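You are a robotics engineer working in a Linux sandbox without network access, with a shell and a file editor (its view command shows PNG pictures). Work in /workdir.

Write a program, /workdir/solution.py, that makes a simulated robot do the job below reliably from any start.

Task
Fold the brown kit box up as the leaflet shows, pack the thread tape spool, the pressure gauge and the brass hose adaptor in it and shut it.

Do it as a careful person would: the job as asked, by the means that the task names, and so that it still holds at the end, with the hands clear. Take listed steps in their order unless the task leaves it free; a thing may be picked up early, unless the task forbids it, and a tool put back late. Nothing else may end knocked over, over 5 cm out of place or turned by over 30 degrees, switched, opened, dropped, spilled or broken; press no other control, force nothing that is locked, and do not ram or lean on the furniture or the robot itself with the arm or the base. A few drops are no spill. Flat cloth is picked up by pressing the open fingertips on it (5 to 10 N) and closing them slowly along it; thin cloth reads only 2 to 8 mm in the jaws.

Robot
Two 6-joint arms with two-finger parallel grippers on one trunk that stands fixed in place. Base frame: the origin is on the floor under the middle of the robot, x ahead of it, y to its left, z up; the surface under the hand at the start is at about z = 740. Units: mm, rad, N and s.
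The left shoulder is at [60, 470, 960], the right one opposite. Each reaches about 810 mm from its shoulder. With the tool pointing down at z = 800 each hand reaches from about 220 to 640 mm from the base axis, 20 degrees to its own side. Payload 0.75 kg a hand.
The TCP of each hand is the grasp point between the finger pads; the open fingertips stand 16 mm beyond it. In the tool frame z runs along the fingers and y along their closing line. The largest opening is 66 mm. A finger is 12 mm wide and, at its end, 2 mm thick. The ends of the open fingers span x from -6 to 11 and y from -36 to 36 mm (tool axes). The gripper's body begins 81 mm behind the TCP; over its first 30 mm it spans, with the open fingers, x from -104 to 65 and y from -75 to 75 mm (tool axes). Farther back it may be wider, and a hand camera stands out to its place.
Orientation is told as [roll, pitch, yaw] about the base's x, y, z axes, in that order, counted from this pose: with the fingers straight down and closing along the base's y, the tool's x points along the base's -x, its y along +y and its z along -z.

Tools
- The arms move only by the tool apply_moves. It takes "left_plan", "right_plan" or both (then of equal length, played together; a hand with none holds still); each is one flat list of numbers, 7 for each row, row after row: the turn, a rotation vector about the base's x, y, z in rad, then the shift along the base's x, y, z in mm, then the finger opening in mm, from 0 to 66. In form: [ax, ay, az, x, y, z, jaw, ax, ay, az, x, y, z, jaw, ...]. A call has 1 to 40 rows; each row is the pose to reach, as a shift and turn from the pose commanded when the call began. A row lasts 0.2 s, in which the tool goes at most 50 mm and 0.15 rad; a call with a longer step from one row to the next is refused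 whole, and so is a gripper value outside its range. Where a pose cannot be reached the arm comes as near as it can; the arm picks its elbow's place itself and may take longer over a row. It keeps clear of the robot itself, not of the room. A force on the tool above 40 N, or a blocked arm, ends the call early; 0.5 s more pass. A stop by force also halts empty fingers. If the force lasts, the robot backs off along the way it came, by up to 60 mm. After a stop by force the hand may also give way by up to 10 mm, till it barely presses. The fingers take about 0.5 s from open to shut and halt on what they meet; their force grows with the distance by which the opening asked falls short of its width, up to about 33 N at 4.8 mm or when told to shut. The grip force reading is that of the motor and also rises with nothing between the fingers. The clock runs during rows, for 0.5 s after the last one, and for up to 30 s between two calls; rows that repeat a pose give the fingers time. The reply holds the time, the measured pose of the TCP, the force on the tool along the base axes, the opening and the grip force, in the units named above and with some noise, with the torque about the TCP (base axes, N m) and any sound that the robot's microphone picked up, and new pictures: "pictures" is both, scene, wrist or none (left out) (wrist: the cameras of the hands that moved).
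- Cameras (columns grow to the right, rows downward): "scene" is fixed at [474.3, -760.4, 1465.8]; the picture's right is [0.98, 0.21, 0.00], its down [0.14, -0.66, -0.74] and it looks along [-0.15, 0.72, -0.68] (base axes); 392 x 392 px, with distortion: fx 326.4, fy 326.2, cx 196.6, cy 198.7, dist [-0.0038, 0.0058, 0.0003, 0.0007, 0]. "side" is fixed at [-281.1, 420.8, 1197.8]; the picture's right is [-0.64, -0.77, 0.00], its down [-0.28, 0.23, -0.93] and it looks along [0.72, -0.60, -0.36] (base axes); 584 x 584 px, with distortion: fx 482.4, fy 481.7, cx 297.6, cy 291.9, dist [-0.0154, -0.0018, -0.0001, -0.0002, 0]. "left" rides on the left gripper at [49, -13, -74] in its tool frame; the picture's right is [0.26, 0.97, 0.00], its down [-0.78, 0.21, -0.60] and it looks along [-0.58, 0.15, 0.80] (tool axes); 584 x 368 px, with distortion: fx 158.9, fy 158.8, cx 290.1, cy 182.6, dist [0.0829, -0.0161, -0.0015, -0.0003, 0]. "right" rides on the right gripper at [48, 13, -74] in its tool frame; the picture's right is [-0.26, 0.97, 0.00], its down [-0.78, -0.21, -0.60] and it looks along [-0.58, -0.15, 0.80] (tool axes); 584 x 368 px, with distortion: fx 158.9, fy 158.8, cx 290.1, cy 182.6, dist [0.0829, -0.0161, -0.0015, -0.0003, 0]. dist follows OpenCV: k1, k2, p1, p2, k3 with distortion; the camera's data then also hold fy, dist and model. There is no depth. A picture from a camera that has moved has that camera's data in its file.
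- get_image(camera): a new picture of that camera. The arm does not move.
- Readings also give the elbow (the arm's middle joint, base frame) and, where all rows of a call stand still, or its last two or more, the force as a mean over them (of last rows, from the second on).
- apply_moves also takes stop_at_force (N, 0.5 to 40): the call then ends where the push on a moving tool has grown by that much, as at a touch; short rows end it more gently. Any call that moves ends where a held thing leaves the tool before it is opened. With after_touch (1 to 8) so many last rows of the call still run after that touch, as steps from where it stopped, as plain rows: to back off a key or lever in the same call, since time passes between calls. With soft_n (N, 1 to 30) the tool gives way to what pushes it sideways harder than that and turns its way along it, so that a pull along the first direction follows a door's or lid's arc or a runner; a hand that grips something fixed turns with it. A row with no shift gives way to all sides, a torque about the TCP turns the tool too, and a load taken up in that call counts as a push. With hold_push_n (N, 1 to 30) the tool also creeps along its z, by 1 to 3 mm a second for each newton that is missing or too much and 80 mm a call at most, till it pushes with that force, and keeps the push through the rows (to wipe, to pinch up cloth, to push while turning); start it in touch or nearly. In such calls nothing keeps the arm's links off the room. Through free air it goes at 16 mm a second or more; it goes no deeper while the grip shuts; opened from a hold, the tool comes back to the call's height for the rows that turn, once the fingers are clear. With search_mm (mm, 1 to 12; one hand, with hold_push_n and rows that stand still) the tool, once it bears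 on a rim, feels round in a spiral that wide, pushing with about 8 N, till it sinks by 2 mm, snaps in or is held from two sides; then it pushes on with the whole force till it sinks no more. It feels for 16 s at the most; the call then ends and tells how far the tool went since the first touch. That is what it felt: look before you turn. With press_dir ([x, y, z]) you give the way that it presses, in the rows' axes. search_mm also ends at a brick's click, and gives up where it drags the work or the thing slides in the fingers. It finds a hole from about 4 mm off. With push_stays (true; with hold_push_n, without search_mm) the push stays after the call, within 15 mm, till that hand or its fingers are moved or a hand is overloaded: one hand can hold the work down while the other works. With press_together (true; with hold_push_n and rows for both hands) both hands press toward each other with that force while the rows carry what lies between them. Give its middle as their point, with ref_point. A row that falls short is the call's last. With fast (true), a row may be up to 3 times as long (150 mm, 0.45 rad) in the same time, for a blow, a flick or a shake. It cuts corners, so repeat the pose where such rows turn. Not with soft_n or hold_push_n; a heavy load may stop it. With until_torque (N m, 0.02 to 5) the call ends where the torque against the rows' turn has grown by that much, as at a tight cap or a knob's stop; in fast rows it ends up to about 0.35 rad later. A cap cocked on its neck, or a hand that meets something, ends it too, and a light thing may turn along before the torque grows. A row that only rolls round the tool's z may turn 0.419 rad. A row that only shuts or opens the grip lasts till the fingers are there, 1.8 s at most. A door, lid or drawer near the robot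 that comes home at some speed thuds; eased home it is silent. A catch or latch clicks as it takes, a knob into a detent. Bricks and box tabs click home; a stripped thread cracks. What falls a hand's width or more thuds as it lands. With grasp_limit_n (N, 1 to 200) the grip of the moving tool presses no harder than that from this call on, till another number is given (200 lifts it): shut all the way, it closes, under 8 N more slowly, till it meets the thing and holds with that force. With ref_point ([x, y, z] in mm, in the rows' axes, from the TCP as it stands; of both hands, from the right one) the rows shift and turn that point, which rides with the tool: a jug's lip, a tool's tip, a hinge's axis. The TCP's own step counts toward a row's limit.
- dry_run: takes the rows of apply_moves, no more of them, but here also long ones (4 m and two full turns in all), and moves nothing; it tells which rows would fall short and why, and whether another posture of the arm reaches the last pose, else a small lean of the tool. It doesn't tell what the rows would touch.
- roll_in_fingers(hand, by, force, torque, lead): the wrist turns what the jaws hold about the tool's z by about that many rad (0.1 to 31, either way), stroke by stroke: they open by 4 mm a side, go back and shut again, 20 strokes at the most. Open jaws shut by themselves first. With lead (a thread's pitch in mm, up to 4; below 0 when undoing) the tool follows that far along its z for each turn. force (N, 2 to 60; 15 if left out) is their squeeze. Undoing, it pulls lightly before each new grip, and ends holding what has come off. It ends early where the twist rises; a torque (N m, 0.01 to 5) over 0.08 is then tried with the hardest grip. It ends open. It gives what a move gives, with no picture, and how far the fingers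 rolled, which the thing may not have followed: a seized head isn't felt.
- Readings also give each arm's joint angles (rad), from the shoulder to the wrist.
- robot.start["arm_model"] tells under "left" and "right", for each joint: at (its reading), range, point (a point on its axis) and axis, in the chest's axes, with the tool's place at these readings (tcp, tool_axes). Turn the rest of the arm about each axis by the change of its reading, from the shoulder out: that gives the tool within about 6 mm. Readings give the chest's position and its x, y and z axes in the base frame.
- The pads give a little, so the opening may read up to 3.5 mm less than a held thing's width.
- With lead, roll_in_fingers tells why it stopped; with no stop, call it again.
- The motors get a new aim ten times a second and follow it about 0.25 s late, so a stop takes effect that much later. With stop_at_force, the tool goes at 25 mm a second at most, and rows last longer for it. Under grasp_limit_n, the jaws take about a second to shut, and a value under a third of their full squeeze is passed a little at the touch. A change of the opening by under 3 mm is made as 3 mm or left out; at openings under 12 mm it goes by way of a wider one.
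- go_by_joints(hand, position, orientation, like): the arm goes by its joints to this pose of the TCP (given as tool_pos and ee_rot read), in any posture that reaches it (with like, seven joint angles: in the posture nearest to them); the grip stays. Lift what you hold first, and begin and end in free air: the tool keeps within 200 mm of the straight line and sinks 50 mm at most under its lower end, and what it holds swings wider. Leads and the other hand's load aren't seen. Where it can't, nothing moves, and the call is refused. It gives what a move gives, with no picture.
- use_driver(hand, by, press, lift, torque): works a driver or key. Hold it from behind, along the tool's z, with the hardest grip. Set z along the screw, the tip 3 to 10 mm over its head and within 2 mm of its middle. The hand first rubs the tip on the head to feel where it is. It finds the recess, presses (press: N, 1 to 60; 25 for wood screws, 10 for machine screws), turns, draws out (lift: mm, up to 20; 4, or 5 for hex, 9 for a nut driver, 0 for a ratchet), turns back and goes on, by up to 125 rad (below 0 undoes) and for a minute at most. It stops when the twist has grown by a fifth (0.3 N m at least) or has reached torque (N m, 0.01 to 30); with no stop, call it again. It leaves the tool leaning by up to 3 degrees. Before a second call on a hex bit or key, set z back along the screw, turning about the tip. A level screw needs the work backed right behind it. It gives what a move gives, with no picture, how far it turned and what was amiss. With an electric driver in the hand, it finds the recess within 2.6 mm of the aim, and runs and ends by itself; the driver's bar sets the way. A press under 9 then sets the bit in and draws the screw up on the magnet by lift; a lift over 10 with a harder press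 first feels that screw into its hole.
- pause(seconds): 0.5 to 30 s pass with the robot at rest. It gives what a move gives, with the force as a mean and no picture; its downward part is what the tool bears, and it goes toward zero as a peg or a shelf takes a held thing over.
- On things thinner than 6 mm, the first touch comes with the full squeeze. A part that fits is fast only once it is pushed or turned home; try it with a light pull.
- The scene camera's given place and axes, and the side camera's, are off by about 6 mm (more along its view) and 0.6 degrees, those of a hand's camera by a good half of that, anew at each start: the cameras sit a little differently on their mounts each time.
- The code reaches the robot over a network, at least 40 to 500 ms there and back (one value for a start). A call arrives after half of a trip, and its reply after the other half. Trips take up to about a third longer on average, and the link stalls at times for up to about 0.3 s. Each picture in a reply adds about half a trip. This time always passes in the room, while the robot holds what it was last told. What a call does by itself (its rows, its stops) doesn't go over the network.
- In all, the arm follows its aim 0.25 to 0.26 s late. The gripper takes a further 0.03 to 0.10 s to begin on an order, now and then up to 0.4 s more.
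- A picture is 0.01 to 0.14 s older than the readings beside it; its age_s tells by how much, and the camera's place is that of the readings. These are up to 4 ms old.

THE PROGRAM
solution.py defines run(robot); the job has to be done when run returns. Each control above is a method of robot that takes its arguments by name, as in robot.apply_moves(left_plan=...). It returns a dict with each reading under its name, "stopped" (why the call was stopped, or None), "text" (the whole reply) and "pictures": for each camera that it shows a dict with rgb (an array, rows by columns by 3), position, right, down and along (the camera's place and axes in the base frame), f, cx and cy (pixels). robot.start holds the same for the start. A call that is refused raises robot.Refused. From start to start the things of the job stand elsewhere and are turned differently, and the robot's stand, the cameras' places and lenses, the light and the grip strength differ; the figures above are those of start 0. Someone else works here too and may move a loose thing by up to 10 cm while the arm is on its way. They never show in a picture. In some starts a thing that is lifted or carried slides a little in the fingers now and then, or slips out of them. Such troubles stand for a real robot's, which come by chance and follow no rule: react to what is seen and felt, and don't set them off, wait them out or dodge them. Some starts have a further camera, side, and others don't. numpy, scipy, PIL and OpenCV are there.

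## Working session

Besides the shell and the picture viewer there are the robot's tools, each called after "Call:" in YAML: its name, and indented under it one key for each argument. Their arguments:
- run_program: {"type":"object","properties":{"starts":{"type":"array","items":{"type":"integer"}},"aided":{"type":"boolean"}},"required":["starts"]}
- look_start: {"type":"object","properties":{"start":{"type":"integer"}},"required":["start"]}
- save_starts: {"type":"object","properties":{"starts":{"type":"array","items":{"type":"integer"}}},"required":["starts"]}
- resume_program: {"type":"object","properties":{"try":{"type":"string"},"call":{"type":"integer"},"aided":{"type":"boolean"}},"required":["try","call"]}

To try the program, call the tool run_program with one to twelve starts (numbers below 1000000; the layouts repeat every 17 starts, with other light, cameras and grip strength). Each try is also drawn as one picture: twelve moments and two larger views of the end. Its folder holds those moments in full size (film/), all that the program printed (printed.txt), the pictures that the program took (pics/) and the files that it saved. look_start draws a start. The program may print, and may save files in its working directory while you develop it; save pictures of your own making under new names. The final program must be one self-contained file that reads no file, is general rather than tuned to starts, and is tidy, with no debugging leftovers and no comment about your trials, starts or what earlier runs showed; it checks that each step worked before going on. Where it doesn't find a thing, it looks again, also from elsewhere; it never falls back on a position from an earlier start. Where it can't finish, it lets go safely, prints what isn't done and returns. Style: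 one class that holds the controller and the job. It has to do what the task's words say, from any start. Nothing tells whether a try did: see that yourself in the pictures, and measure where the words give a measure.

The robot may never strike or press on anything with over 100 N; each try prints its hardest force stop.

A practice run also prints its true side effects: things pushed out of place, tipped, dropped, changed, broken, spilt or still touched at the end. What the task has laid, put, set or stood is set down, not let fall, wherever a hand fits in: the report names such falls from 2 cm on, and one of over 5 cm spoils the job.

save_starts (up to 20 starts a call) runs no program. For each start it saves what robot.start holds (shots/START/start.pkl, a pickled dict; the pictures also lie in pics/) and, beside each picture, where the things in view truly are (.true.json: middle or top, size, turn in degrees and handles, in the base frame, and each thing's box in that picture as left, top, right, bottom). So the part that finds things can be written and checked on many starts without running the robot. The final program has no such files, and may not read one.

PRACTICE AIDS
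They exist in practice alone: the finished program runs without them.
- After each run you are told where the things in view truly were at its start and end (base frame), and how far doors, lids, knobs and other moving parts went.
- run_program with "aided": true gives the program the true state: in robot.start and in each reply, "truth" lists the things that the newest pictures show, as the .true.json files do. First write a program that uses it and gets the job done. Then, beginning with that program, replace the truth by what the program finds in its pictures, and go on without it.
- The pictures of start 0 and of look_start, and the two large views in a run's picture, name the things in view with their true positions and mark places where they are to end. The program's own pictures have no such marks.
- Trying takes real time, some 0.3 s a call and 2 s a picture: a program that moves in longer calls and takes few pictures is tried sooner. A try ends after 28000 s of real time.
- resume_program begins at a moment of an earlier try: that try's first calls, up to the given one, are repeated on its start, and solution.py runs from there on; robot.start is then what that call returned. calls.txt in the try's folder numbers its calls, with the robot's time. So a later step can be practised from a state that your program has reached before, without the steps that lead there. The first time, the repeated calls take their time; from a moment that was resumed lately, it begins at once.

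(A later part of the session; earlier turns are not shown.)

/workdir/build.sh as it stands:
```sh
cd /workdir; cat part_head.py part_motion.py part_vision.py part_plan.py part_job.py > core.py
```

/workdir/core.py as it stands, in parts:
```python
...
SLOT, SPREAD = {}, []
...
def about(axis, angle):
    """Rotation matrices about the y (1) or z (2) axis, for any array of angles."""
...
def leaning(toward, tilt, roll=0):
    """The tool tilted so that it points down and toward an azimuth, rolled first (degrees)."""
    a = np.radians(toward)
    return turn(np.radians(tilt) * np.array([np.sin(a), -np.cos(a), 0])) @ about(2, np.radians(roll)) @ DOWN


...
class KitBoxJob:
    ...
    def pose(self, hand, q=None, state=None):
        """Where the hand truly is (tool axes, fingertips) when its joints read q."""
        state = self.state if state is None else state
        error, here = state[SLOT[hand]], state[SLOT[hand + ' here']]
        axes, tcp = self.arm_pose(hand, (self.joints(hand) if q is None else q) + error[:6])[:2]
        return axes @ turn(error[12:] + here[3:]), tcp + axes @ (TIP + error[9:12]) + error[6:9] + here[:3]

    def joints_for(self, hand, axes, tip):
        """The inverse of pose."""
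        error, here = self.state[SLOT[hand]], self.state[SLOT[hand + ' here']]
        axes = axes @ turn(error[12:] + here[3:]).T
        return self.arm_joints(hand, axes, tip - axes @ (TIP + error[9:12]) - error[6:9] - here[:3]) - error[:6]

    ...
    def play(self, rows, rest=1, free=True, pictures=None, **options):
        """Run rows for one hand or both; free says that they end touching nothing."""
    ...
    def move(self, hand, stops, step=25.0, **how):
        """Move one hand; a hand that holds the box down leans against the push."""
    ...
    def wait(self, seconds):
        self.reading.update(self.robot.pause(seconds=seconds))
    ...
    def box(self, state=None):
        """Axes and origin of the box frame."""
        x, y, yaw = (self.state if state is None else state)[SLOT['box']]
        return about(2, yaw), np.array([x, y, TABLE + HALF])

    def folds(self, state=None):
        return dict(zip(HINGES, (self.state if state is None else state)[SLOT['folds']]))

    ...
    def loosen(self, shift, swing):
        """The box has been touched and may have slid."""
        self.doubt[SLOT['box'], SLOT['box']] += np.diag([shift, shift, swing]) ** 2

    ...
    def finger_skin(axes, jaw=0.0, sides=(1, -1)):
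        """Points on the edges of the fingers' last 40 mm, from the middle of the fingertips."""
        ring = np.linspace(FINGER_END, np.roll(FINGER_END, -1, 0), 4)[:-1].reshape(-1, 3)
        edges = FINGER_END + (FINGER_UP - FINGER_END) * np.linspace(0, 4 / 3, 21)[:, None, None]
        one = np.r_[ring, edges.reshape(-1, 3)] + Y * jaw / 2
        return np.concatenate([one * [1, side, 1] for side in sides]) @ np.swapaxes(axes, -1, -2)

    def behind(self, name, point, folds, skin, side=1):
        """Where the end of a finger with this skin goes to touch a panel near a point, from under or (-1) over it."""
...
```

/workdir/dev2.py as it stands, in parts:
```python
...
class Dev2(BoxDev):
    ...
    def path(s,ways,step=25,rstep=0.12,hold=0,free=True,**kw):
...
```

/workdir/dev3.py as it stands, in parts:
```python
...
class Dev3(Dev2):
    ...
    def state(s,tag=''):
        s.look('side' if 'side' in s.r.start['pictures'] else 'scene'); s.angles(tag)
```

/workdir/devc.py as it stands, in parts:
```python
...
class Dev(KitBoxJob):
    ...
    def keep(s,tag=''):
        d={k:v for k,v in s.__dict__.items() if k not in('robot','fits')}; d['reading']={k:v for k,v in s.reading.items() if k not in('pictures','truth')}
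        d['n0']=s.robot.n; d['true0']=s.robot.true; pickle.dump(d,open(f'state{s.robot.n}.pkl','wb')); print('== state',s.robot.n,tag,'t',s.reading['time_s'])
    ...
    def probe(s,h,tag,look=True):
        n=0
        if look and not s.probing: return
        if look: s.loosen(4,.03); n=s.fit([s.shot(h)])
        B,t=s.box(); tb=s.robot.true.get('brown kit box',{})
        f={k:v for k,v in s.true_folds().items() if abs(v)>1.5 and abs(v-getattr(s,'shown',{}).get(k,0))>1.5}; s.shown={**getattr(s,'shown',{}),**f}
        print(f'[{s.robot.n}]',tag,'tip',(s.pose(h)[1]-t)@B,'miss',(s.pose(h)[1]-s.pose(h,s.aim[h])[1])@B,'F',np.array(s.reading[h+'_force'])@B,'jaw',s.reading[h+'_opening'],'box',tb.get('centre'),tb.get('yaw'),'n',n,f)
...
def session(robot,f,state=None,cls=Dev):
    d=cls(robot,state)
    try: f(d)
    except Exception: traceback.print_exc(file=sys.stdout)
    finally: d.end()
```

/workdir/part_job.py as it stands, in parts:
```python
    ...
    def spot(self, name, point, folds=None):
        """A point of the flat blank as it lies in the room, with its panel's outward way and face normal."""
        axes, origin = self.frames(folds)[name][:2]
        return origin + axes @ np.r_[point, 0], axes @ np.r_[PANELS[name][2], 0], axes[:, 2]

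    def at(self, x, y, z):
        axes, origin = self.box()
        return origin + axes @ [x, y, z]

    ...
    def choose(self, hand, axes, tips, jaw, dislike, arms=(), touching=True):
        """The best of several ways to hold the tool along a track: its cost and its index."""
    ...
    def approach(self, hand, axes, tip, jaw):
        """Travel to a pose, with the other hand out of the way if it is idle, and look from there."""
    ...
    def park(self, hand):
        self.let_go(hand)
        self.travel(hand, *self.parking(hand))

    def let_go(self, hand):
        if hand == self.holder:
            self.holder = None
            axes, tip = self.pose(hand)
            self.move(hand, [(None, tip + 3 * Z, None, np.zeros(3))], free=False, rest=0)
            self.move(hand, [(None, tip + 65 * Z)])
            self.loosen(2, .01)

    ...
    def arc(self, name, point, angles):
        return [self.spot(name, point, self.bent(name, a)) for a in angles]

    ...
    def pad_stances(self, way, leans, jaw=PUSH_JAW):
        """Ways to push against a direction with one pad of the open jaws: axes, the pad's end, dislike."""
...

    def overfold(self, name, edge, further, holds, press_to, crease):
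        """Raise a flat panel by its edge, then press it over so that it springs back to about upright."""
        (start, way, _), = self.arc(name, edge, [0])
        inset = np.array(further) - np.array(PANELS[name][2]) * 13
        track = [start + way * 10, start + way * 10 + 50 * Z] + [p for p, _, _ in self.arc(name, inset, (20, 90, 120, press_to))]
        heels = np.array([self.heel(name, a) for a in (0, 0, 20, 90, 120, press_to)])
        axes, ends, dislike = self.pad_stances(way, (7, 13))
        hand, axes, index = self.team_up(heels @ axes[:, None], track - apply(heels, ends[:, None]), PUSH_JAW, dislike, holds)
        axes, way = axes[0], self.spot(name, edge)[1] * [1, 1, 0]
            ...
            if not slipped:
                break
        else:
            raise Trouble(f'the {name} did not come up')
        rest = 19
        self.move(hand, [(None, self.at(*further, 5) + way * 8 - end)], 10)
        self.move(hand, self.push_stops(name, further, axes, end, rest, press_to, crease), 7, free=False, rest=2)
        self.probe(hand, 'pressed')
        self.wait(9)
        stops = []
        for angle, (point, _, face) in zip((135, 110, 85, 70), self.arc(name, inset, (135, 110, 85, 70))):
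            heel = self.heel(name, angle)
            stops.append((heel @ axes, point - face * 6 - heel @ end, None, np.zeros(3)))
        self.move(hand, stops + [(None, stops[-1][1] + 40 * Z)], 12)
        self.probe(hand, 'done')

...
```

```bash
cd /workdir
python3 - <<'E'
s=open('part_job.py').read()
s=s.replace("def overfold(self, name, edge, further, holds, press_to, crease):","def overfold(self, name, edge, further, holds, press_to, crease, dwell=9):").replace("        self.wait(9)\n","        if dwell:\n            self.wait(dwell)\n")
s=s.replace("""        for angle, (point, _, face) in zip((135, 110, 85, 70), self.arc(name, inset, (135, 110, 85, 70))):
""","""        back = np.linspace(press_to - 20, press_to * .45, 4)
        for angle, (point, _, face) in zip(back, self.arc(name, inset, back)):
""")
open('part_job.py','w').write(s)
E
sh build.sh
cat > solution.py <<'E'
import sys; sys.path.insert(0,'/workdir')
from devc import *
def wall_grips(d,ys,leans):
    B=d.box()[0]; out=[]
    for g in (1,-1):
        for y in ys:
            for lean in leans:
                for flip in (1,-1):
                    z=np.array([0,np.sin(np.radians(lean)),-np.cos(np.radians(lean))]); 
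                    out.append((B@np.c_[np.cross(X*flip,z),X*flip,z],d.at(g*81.5,y,36),(g,y,lean,flip)))
    return out
def chain(total):
    lid=max(total-90,min(total*.28,12)); return {'back':total-lid,'lid':lid}
def one(d):
    H=[(x,y,((y-195)/30)**2+(x/15)**2) for x in (-25,0,25) for y in (150,170,190)]
    d.overfold('flap',(0,282.6),(0,282.6),H,108,4.8,0); d.keep()
    d.park('left'); d.let_go('right')
    goal=np.array([410,0,0.]); now=d.state[SLOT['box']].copy()
    G=wall_grips(d,(-5,),(45,)); A=np.array([g[0] for g in G]); T=np.array([g[1] for g in G]); i=2
    d.approach('right',A[i],T[i]+Z*50,34)
    G=wall_grips(d,(-5,),(45,)); a,t,_=G[i]
    d.move('right',[(a,t)],12); d.move('right',[(None,None,12),(None,None,0),(),()],free=False); d.probe('right','pinched')
    now=d.state[SLOT['box']].copy(); sw=about(2,goal[2]-now[2]); o=d.box()[1]
    d.move('right',[(sw@a,(t-o)@sw.T+np.r_[goal[:2],o[2]])],14,free=False)
    d.state[SLOT['box']]=goal; d.loosen(4,.05); d.probe('right','moved')
    d.move('right',[(None,None,None,-8*Z)],free=False); d.holder='right'; d.keep()
    h='left'; way=d.box()[0][:,1]
    A,E,D=d.pad_stances(way,(13,),66)
    tr=np.array([d.at(0,250,0),d.spot('lid',(0,242),chain(45))[0]])
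    c,i=d.choose(h,A,tr-E[:,None],66,D); print(c,i); a,end=A[i],E[i]
    d.approach(h,a,d.at(0,252,30)-end,66); way=d.box()[0][:,1]
    d.probe(h,'at lid'); d.keep()
def run(robot): session(robot,one,'/workdir/runs/039_start2/state244.pkl')
E
echo
```

```text
(no output)
```

```bash
cd /workdir; python3 - <<'E'
s=open('solution.py').read()
s=s.replace("    d.probe(h,'at lid'); d.keep()\n",'''    o=d.at(0,248,-HALF)-end
    st=[(None,o,None,-4*Z),(None,o-6*way,None,-3*Z),(None,None,None,-9*way-3*Z),()]
    for t in [2,4,7]+list(range(10,61,5)):
        p,out,face=d.spot('lid',(0,242),chain(t)); st.append((None,p-face*HALF-end,None,-out*np.interp(t,(10,40),(9,6))+face*1.6))
    d.move(h,[(None,o+7*Z)]); d.move(h,st[:4],4,free=False,rest=0); d.move(h,st[4:],8,free=False); d.probe(h,'lifted')
    d.move(h,[(None,p+out*15-end,None,np.zeros(3)),(None,d.at(0,215,190)-end)],14); d.probe(h,'rest')
    r='right'; a0,t=d.pose(r); d.holder=None
    d.move(r,[(None,None,None,np.zeros(3)),(None,None,30),(),(),(None,t+Z*50)],15); d.keep()
    two(d)
def two(d):
    h,r='left','right'; B=d.box()[0]; way=B[:,1]
    A=np.array([B@leaning(90,50,ro) for ro in (0,180)])
    c,i=d.choose(r,A,[d.at(0,-66,53),d.at(0,-100,120)],8,np.zeros(2)); print(c,i)
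    d.approach(r,A[i],d.at(0,-80,90),8)
    d.move(r,[(None,d.at(0,-68,62))]); d.move(r,[(None,d.at(0,-65.5,51)),(None,None,None,-14*Z)],4,free=False); d.holder=r; d.probe(r,'strip')
    A=np.array([B@leaning(-90,42,ro) for ro in (0,180)])
    c,i=d.choose(h,A,[d.at(0,255,10),d.at(0,90,150),d.at(0,50,57),d.at(0,50,35)],0,np.zeros(2)); print(c,i)
    d.approach(h,A[i],d.at(0,262,30),0); a=A[i]; d.move(h,[(None,d.at(0,255,10))])
    st=[]
    for t in range(10,111,10):
        face=d.spot('lid',(0,228),chain(t))[2]; y=np.interp(t,(10,40,80,110),(234,224,215,175))
        st.append((a,d.behind('lid',(0,y),chain(t),d.finger_skin(a)),None,face*280/(y-117.7+51*(t<95))))
    d.move(h,st,12,free=False); d.probe(h,'up')
    d.move(h,[cradle(d,a,chain(t),j,f) for t,j,f in ((118,20,5),(128,45,6),(138,57,6),(148,57,6))],10,free=False); d.probe(h,'cradle'); d.keep()
    three(d)
def cradle(d,a,folds,jaw,force,down=False):
    p,out,face=d.spot('lid',(0,117.7+45),folds); front=a[:,1]*np.sign(a[:,1]@out)
    return a,p-face*(HALF+.5)-front*(jaw/2+1),jaw,(-Z if down else face)*force
def three(d):
    h,r='left','right'; B=d.box()[0]; way=B[:,1]; a=d.pose(h,d.aim[h])[0]
    d.move(h,[(None,None,None,-6*Z)],free=False); d.holder=None
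    d.move(r,[(None,d.at(0,-68,55),None,np.zeros(3)),(None,d.at(0,-105,65),0),(None,d.at(0,-108,125))],12); d.probe(r,'over flap'); d.probe(h,'lid')
    f=d.folds(); print(f['back'],f['lid'],f['flap'])
    def ch(b,l,p): return {'back':b,'lid':l,'flap':p}
    def flap(c,off,force):
        p,out,face=d.spot('flap',(0,240.6+27),c); return None,p-face*(HALF+1+off),None,face*force
    d.move(r,[flap(f,14,0)],12)
    def both(cs,tag):
        F=[flap(ch(*c[:3]),0,c[3]) for c in cs]; L=[cradle(d,a,ch(*c[:3]),57,c[4],True) for c in cs]
        L=[(*l[:3],l[3]-.6*(q[3]@way)*way) for l,q in zip(L,F)]
        rows={r:[(d.joints_for(r,d.pose(r,d.aim[r])[0],q[1]),0,q[3]) for q in F],h:[(d.joints_for(h,l[0],l[1]),57,l[3]) for l in L]}
        d.play(rows,free=False,rest=2); d.probe(r,tag); d.probe(h,tag)
    both(np.linspace((f['back'],f['lid'],f['flap'],0,5),(88,61,80,4,5),6),'80')
    both(np.linspace((88,61,80,4,5),(88,65,108,9,5),6)[1:],'108'); d.keep()
    both(np.linspace((88,65,108,9,5),(88,78,104,9,8),6)[1:],'in'); d.keep()
    d.move(r,[(None,d.pose(r)[1]-way*5,None,np.zeros(3)),(None,d.pose(r)[1]-way*50+Z*10)],5,free=False); d.probe(r,'out')
    d.move(h,[cradle(d,a,ch(89,l,90),57,n,True) for l,n in ((82,12),(86,15),(91,18))],4,free=False,rest=3); d.probe(h,'home'); d.keep()
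    d.move(h,[(None,None,None,np.zeros(3)),(None,d.pose(h)[1]+Z*80+way*20)],8,free=False); d.probe(h,'off'); d.wait(10); d.probe(r,'later')
''')
open('solution.py','w').write(s)
E
```

```text
(no output)
```

Call:
resume_program:
  try: "039_start2"
  call: 244
  aided: true

```text
start 2: the program ran to its end; ended at 673 s after 47 calls; force stops 0; side effects: none; picture: runs/048_start2/film.png
truly, at the start (base frame, mm): brown kit box middle [425.0, 62.0, 741.0], turned 22.0 degrees; thread tape spool middle [266.0, -309.0, 749.0], turned 54.0 degrees; brown kit box inside top [425.0, 64.0, 743.0], turned 22.0 degrees; pressure gauge middle [513.0, -219.0, 750.0], turned -68.0 degrees; brass hose adaptor middle [422.0, -228.0, 751.0], turned -55.0 degrees; brown kit box left back ear middle [291.0, 106.0, 741.0], turned to 0.0 degrees (shut 90.0, open 0.0); brown kit box left side middle [326.0, 21.0, 741.0], turned to -0.0 degrees (shut 90.0, open 0.0); brown kit box left lid wing middle [267.0, 194.0, 741.0], turned to 0.0 degrees (shut 90.0, open 0.0); brown kit box back wall middle [390.0, 148.0, 741.0], turned to -0.0 degrees (shut 90.0, open 0.0); brown kit box left front ear middle [362.0, -64.0, 741.0], turned to -0.0 degrees (shut 90.0, open 0.0); brown kit box lid middle [357.0, 228.0, 741.0], turned to -0.0 degrees (shut 90.0, open 0.0); brown kit box front wall middle [460.0, -23.0, 741.0], turned to -0.0 degrees (shut 90.0, open 0.0); brown kit box inner wall middle [482.0, -76.0, 741.0], turned to -0.0 degrees (shut 90.0, open 0.0); brown kit box wall top middle [471.0, -50.0, 741.0], turned to -0.0 degrees (shut 90.0, open 0.0); brown kit box lid flap middle [326.0, 304.0, 741.0], turned to 0.0 degrees (shut 90.0, open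 0.0); brown kit box right back ear middle [489.0, 188.0, 741.0], turned to 0.0 degrees (shut 90.0, open 0.0)
truly, at the end (base frame, mm): brown kit box middle [401.0, -2.0, 742.0], turned 0.0 degrees; thread tape spool middle [266.0, -309.0, 749.0], turned 54.0 degrees; brown kit box inside top [401.0, -1.0, 743.0], turned 0.0 degrees; pressure gauge middle [513.0, -219.0, 750.0], turned -68.0 degrees; brass hose adaptor middle [381.0, -292.0, 751.0], turned -47.0 degrees; brown kit box left back ear middle [348.0, 62.0, 767.0], turned to 86.5 degrees (shut 90.0, open 0.0); brown kit box right back ear middle [454.0, 63.0, 767.0], turned to 86.1 degrees (shut 90.0, open 0.0); brown kit box back wall middle [400.0, 90.0, 742.0], turned to -0.0 degrees (shut 90.0, open 0.0); brown kit box wall top middle [401.0, -66.0, 793.0], turned to 79.6 degrees (shut 90.0, open 0.0); brown kit box left side middle [319.0, -3.0, 767.0], turned to 89.8 degrees (shut 90.0, open 0.0); brown kit box right side middle [482.0, -2.0, 767.0], turned to 90.1 degrees (shut 90.0, open 0.0); brown kit box front wall middle [401.0, -69.0, 767.0], turned to 89.5 degrees (shut 90.0, open 0.0); brown kit box inner wall middle [401.0, -62.0, 769.0], turned to 99.5 degrees (shut 90.0, open 0.0); brown kit box lid middle [400.0, 177.0, 742.0], turned to -0.1 degrees (shut 90.0, open 0.0); brown kit box left front ear middle [349.0, -66.0, 767.0], turned to 89.6 degrees (shut 90.0, open 0.0); brown kit box left lid wing middle [326.0, 179.0, 760.0], turned to 100.5 degrees (shut 90.0, open 0.0)
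truly, parts that move: brown kit box left back ear turns from 90 (shut) to 0 (open) degrees: 0 at the start, 0 to 86.5 on the way, 86.5 at the end; brown kit box left side turns from 90 (shut) to 0 (open) degrees: -0 at the start, -0 to 89.9 on the way, 89.8 at the end; brown kit box left lid wing turns from 90 (shut) to 0 (open) degrees: 0 at the start, 0 to 100.6 on the way, 100.5 at the end; brown kit box back wall turns from 90 (shut) to 0 (open) degrees: -0 at the start, -0.5 to 0.4 on the way, -0 at the end; brown kit box left front ear turns from 90 (shut) to 0 (open) degrees: -0 at the start, -0 to 90.1 on the way, 89.6 at the end; brown kit box lid turns from 90 (shut) to 0 (open) degrees: -0 at the start, -0.1 to 0.1 on the way, -0.1 at the end; brown kit box front wall turns from 90 (shut) to 0 (open) degrees: -0 at the start, -0 to 90.5 on the way, 89.5 at the end; brown kit box inner wall turns from 90 (shut) to 0 (open) degrees: -0 at the start, -0 to 99.6 on the way, 99.5 at the end
```

```bash
cd /workdir; cat $(ls -d runs/* | tail -1)/out.txt
```

```text
[244] team 4.64 left 10 (np.float64(0.0), np.float64(150.0))
[253] lifted tip [ -4.4 254.6  31.1] miss [ 0.6 -2.6  0.8] F [ 1.3 10.6  0.3] jaw 32.0 box [446.0, -71.0, 742.0] 20.0 n 54 {'flap': 45.7}
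[254] rest tip [ -6.3 274.6  30.1] miss [-1.1 -1.   0.1] F [ 3.8 -6.1 -3.5] jaw 30.0 box [445.0, -70.0, 742.0] 20.0 n 0 {'flap': 19.0}
[257] pressed tip [ -4.9 215.3  33.7] miss [-0.8 -3.6  2.1] F [ 2.2 -3.  -3.5] jaw 30.8 box [445.0, -70.0, 742.0] 20.0 n 94 {'flap': 110.9}
[259] done tip [ -4.2 248.   61.1] miss [ 1.5 -1.   0.3] F [-0.8 -0.8 -4.1] jaw 30.0 box [445.0, -70.0, 742.0] 20.0 n 72 {'flap': 56.7}
== state 259  t 607.7
[266] pinched tip [-80.2  -5.3  34.3] miss [ 0.5 -0.5 -1.9] F [-0.6 -0.2  2. ] jaw 2.0 box [444.0, -71.0, 741.0] 20.0 n 38 {}
[268] moved tip [-79.8  -5.3  36. ] miss [ 0.5  0.5 -0.8] F [ 0.7 -0.8 -2.5] jaw 2.0 box [410.0, -6.0, 742.0] 0.0 n 35 {}
== state 269  t 627.9
0.2977641998435481 8
[274] lifted tip [  1.8 121.5 146.5] miss [-10.1  -6.2  -5.9] F [-6.7  6.5 -1.1] jaw 66.0 box [403.0, -2.0, 742.0] 0.0 n 158 {'flap': 34.2}
[276] rest tip [  3.9 182.8 198.7] miss [-1.2  0.8  0.3] F [ 5.6 -5.8  0.1] jaw 66.0 box [403.0, -2.0, 742.0] 1.0 n 213 {}
== state 277  t 646.5
0.27762285489955113 0
[281] strip tip [ -1.1 -67.1  48.1] miss [-0.4 -0.6 -3. ] F [ 0.4 -0.9 13.4] jaw 9.8 box [403.0, -2.0, 741.0] 1.0 n 85 {}
0.2079026493518901 0
[285] up tip [-10.8  43.1 103.8] miss [-10.1  -7.6  -1.4] F [-4.4  5.   2.2] jaw 0.0 box [403.0, -2.0, 741.0] 1.0 n 129 {'flap': 25.5}
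[287] cradle tip [-8.1 49.  50. ] miss [-8.5 -2.2 -6.3] F [-4.8  4.7  3. ] jaw 56.8 box [403.0, -2.0, 741.0] 1.0 n 80 {}
== state 287  t 667.4
[290] over flap tip [   2.7 -102.5  123.9] miss [-0.1  1.2 -0.1] F [-1.4 -0.8 -5.2] jaw 0.0 box [401.0, -2.0, 742.0] 0.0 n 148 {}
[291] lid tip [-6.6 51.9 46.6] miss [-8.1 -0.7 -9.7] F [-1.6  0.4  1.4] jaw 56.8 box [401.0, -2.0, 742.0] 0.0 n 86 {}
0.06375606509874011 -0.1 25.5
Traceback (most recent call last):
  File "/workdir/devc.py", line 55, in session
    try: f(d)
         ~^^^
  File "solution.py", line 40, in one
    two(d)
    ~~~^^^
  File "solution.py", line 56, in two
    three(d)
    ~~~~~^^^
  File "solution.py", line 68, in three
    d.move(r,[flap(f,14,0)],12)
    ~~~~~~^^^^^^^^^^^^^^^^^^^^^
  File "/workdir/core.py", line 310, in move
    return self.play(rows, **how)
           ~~~~~~~~~^^^^^^^^^^^^^
  File "/workdir/core.py", line 256, in play
    raise Trouble(f'the {hand} arm cannot reach a pose')
core.Trouble: the right arm cannot reach a pose
```

```bash
cd /workdir; python3 - <<'E'
s=open('solution.py').read()
a=s.index("def one(d):"); b=s.index("def two(d):")
s=s[:a]+'''def one(d):
    r='right'; a0,t=d.pose(r); d.holder=None
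    d.move(r,[(None,None,None,np.zeros(3)),(None,None,30),(),(),(None,t+Z*50)],15)
    two(d)
'''+s[b:]
s=s.replace("d.approach(h,A[i],d.at(0,262,30),0); a=A[i]; d.move(h,[(None,d.at(0,255,10))])\n",'''d.approach(h,A[i],d.at(0,285,30),0); a=A[i]; d.move(h,[(None,d.at(0,275,4))]); d.keep()
    st=[]
    for t in [0,0,2,5]+list(range(10,61,5)):
        p,out,face=d.spot('lid',(0,246),chain(t)); st.append((None,p+face*2.5,None,(-4*out+face*1.6*min(1,t/5))*bool(st)))
    d.move(h,st,9,free=False); d.probe(h,'lifted')
    d.move(h,[(None,d.spot('lid',(0,250),chain(40))[0],None,np.zeros(3)),(None,d.spot('lid',(0,270),chain(20))[0]),(None,d.at(0,262,10))],16); d.probe(h,'rest')
    if d.folds()['back']<8: return
''')
s=s.replace("039_start2/state244","048_start2/state269")
open('solution.py','w').write(s)
E
```

```text
(no output)
```

Call:
resume_program:
  try: "048_start2"
  call: 269
  aided: true

```text
start 2: the program ran to its end; ended at 654 s after 11 calls; force stops 0; side effects: kit box roll is still touched; picture: runs/049_start2/film.png
truly, at the start (base frame, mm): brown kit box middle [425.0, 62.0, 741.0], turned 22.0 degrees; thread tape spool middle [266.0, -309.0, 749.0], turned 54.0 degrees; brown kit box inside top [425.0, 64.0, 743.0], turned 22.0 degrees; pressure gauge middle [513.0, -219.0, 750.0], turned -68.0 degrees; brass hose adaptor middle [422.0, -228.0, 751.0], turned -55.0 degrees; brown kit box left back ear middle [291.0, 106.0, 741.0], turned to 0.0 degrees (shut 90.0, open 0.0); brown kit box left side middle [326.0, 21.0, 741.0], turned to -0.0 degrees (shut 90.0, open 0.0); brown kit box left lid wing middle [267.0, 194.0, 741.0], turned to 0.0 degrees (shut 90.0, open 0.0); brown kit box back wall middle [390.0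, 148.0, 741.0], turned to -0.0 degrees (shut 90.0, open 0.0); brown kit box left front ear middle [362.0, -64.0, 741.0], turned to -0.0 degrees (shut 90.0, open 0.0); brown kit box lid middle [357.0, 228.0, 741.0], turned to -0.0 degrees (shut 90.0, open 0.0); brown kit box front wall middle [460.0, -23.0, 741.0], turned to -0.0 degrees (shut 90.0, open 0.0); brown kit box inner wall middle [482.0, -76.0, 741.0], turned to -0.0 degrees (shut 90.0, open 0.0); brown kit box wall top middle [471.0, -50.0, 741.0], turned to -0.0 degrees (shut 90.0, open 0.0); brown kit box lid flap middle [326.0, 304.0, 741.0], turned to 0.0 degrees (shut 90.0, open 0.0); brown kit box right back ear middle [489.0, 188.0, 741.0], turned to 0.0 degrees (shut 90.0, open 0.0)
truly, at the end (base frame, mm): brown kit box middle [409.0, -7.0, 741.0], turned -1.0 degrees; thread tape spool middle [266.0, -309.0, 749.0], turned 54.0 degrees; brown kit box inside top [409.0, -5.0, 743.0], turned -1.0 degrees; pressure gauge middle [513.0, -219.0, 750.0], turned -68.0 degrees; brass hose adaptor middle [381.0, -292.0, 751.0], turned -47.0 degrees; brown kit box wall top middle [408.0, -69.0, 793.0], turned to 79.5 degrees (shut 90.0, open 0.0); brown kit box front wall middle [408.0, -73.0, 767.0], turned to 90.5 degrees (shut 90.0, open 0.0); brown kit box inner wall middle [409.0, -66.0, 768.0], turned to 99.5 degrees (shut 90.0, open 0.0); brown kit box lid flap middle [413.0, 233.0, 810.0], turned to 56.8 degrees (shut 90.0, open 0.0); brown kit box lid middle [412.0, 168.0, 773.0], turned to 0.2 degrees (shut 90.0, open 0.0); brown kit box right side middle [491.0, -8.0, 767.0], turned to 90.1 degrees (shut 90.0, open 0.0); brown kit box left side middle [328.0, -6.0, 767.0], turned to 89.9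 degrees (shut 90.0, open 0.0); brown kit box right lid wing middle [487.0, 165.0, 792.0], turned to 94.8 degrees (shut 90.0, open 0.0); brown kit box left lid wing middle [338.0, 167.0, 792.0], turned to 100.5 degrees (shut 90.0, open 0.0); brown kit box right back ear middle [463.0, 57.0, 767.0], turned to 86.7 degrees (shut 90.0, open 0.0); brown kit box left back ear middle [357.0, 59.0, 767.0], turned to 86.6 degrees (shut 90.0, open 0.0)
truly, parts that move: brown kit box left back ear turns from 90 (shut) to 0 (open) degrees: 0 at the start, 0 to 86.6 on the way, 86.6 at the end; brown kit box left side turns from 90 (shut) to 0 (open) degrees: -0 at the start, -0 to 89.9 on the way, 89.9 at the end; brown kit box left lid wing turns from 90 (shut) to 0 (open) degrees: 0 at the start, 0 to 100.6 on the way, 100.5 at the end; brown kit box back wall turns from 90 (shut) to 0 (open) degrees: -0 at the start, -0.1 to 0.4 on the way, -0 at the end; brown kit box left front ear turns from 90 (shut) to 0 (open) degrees: -0 at the start, -0 to 90 on the way, 90 at the end; brown kit box lid turns from 90 (shut) to 0 (open) degrees: -0 at the start, -0 to 13.8 on the way, 0.2 at the end; brown kit box front wall turns from 90 (shut) to 0 (open) degrees: -0 at the start, -0 to 90.5 on the way, 90.5 at the end; brown kit box inner wall turns from 90 (shut) to 0 (open) degrees: -0 at the start, -0 to 99.6 on the way, 99.5 at the end
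```

```bash
cd /workdir; cat $(ls -d runs/* | tail -1)/out.txt
```

```text
0.28038241768175676 0
[274] strip tip [ -2.7 -65.3  47.2] miss [-0.5 -0.6 -4.1] F [-1.4 -2.2 12.5] jaw 10.2 box [410.0, -7.0, 741.0] -1.0 n 78 {}
0.1735617148097978 0
== state 276  t 642.9
[278] lifted tip [ -4.  157.4 148.9] miss [-3.6 -1.6 -0.7] F [-0.9  2.  -2.5] jaw 0.0 box [409.0, -7.0, 742.0] -1.0 n 101 {'lid': 13.8, 'flap': 62.3}
[280] rest tip [  0.3 261.2   9.8] miss [ 0.5 -1.  -0.3] F [-4.8 -0.3  3.3] jaw 0.0 box [409.0, -7.0, 741.0] -1.0 n 0 {'flap': 56.8}
```

```bash
cd /workdir; cat solution.py; wc -l part_*.py devc.py
```

```text
import sys; sys.path.insert(0,'/workdir')
from devc import *
def wall_grips(d,ys,leans):
    B=d.box()[0]; out=[]
    for g in (1,-1):
        for y in ys:
            for lean in leans:
                for flip in (1,-1):
                    z=np.array([0,np.sin(np.radians(lean)),-np.cos(np.radians(lean))]); 
                    out.append((B@np.c_[np.cross(X*flip,z),X*flip,z],d.at(g*81.5,y,36),(g,y,lean,flip)))
    return out
def chain(total):
    lid=max(total-90,min(total*.28,12)); return {'back':total-lid,'lid':lid}
def one(d):
    r='right'; a0,t=d.pose(r); d.holder=None
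    d.move(r,[(None,None,None,np.zeros(3)),(None,None,30),(),(),(None,t+Z*50)],15)
    two(d)
def two(d):
    h,r='left','right'; B=d.box()[0]; way=B[:,1]
    A=np.array([B@leaning(90,50,ro) for ro in (0,180)])
    c,i=d.choose(r,A,[d.at(0,-66,53),d.at(0,-100,120)],8,np.zeros(2)); print(c,i)
    d.approach(r,A[i],d.at(0,-80,90),8)
    d.move(r,[(None,d.at(0,-68,62))]); d.move(r,[(None,d.at(0,-65.5,51)),(None,None,None,-14*Z)],4,free=False); d.holder=r; d.probe(r,'strip')
    A=np.array([B@leaning(-90,42,ro) for ro in (0,180)])
    c,i=d.choose(h,A,[d.at(0,255,10),d.at(0,90,150),d.at(0,50,57),d.at(0,50,35)],0,np.zeros(2)); print(c,i)
    d.approach(h,A[i],d.at(0,285,30),0); a=A[i]; d.move(h,[(None,d.at(0,275,4))]); d.keep()
    st=[]
    for t in [0,0,2,5]+list(range(10,61,5)):
        p,out,face=d.spot('lid',(0,246),chain(t)); st.append((None,p+face*2.5,None,(-4*out+face*1.6*min(1,t/5))*bool(st)))
    d.move(h,st,9,free=False); d.probe(h,'lifted')
    d.move(h,[(None,d.spot('lid',(0,250),chain(40))[0],None,np.zeros(3)),(None,d.spot('lid',(0,270),chain(20))[0]),(None,d.at(0,262,10))],16); d.probe(h,'rest')
    if d.folds()['back']<8: return
    st=[]
    for t in range(10,111,10):
        face=d.spot('lid',(0,228),chain(t))[2]; y=np.interp(t,(10,40,80,110),(234,224,215,175))
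        st.append((a,d.behind('lid',(0,y),chain(t),d.finger_skin(a)),None,face*280/(y-117.7+51*(t<95))))
    d.move(h,st,12,free=False); d.probe(h,'up')
    d.move(h,[cradle(d,a,chain(t),j,f) for t,j,f in ((118,20,5),(128,45,6),(138,57,6),(148,57,6))],10,free=False); d.probe(h,'cradle'); d.keep()
    three(d)
def cradle(d,a,folds,jaw,force,down=False):
    p,out,face=d.spot('lid',(0,117.7+45),folds); front=a[:,1]*np.sign(a[:,1]@out)
    return a,p-face*(HALF+.5)-front*(jaw/2+1),jaw,(-Z if down else face)*force
def three(d):
    h,r='left','right'; B=d.box()[0]; way=B[:,1]; a=d.pose(h,d.aim[h])[0]
    d.move(h,[(None,None,None,-6*Z)],free=False); d.holder=None
    d.move(r,[(None,d.at(0,-68,55),None,np.zeros(3)),(None,d.at(0,-105,65),0),(None,d.at(0,-108,125))],12); d.probe(r,'over flap'); d.probe(h,'lid')
    f=d.folds(); print(f['back'],f['lid'],f['flap'])
    def ch(b,l,p): return {'back':b,'lid':l,'flap':p}
    def flap(c,off,force):
        p,out,face=d.spot('flap',(0,240.6+27),c); return None,p-face*(HALF+1+off),None,face*force
    d.move(r,[flap(f,14,0)],12)
    def both(cs,tag):
        F=[flap(ch(*c[:3]),0,c[3]) for c in cs]; L=[cradle(d,a,ch(*c[:3]),57,c[4],True) for c in cs]
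        L=[(*l[:3],l[3]-.6*(q[3]@way)*way) for l,q in zip(L,F)]
        rows={r:[(d.joints_for(r,d.pose(r,d.aim[r])[0],q[1]),0,q[3]) for q in F],h:[(d.joints_for(h,l[0],l[1]),57,l[3]) for l in L]}
        d.play(rows,free=False,rest=2); d.probe(r,tag); d.probe(h,tag)
    both(np.linspace((f['back'],f['lid'],f['flap'],0,5),(88,61,80,4,5),6),'80')
    both(np.linspace((88,61,80,4,5),(88,65,108,9,5),6)[1:],'108'); d.keep()
    both(np.linspace((88,65,108,9,5),(88,78,104,9,8),6)[1:],'in'); d.keep()
    d.move(r,[(None,d.pose(r)[1]-way*5,None,np.zeros(3)),(None,d.pose(r)[1]-way*50+Z*10)],5,free=False); d.probe(r,'out')
    d.move(h,[cradle(d,a,ch(89,l,90),57,n,True) for l,n in ((82,12),(86,15),(91,18))],4,free=False,rest=3); d.probe(h,'home'); d.keep()
    d.move(h,[(None,None,None,np.zeros(3)),(None,d.pose(h)[1]+Z*80+way*20)],8,free=False); d.probe(h,'off'); d.wait(10); d.probe(r,'later')
def run(robot): session(robot,one,'/workdir/runs/048_start2/state269.pkl')
  150 part_head.py
  376 part_job.py
  167 part_motion.py
  109 part_plan.py
  214 part_vision.py
   57 devc.py
 1073 total
```

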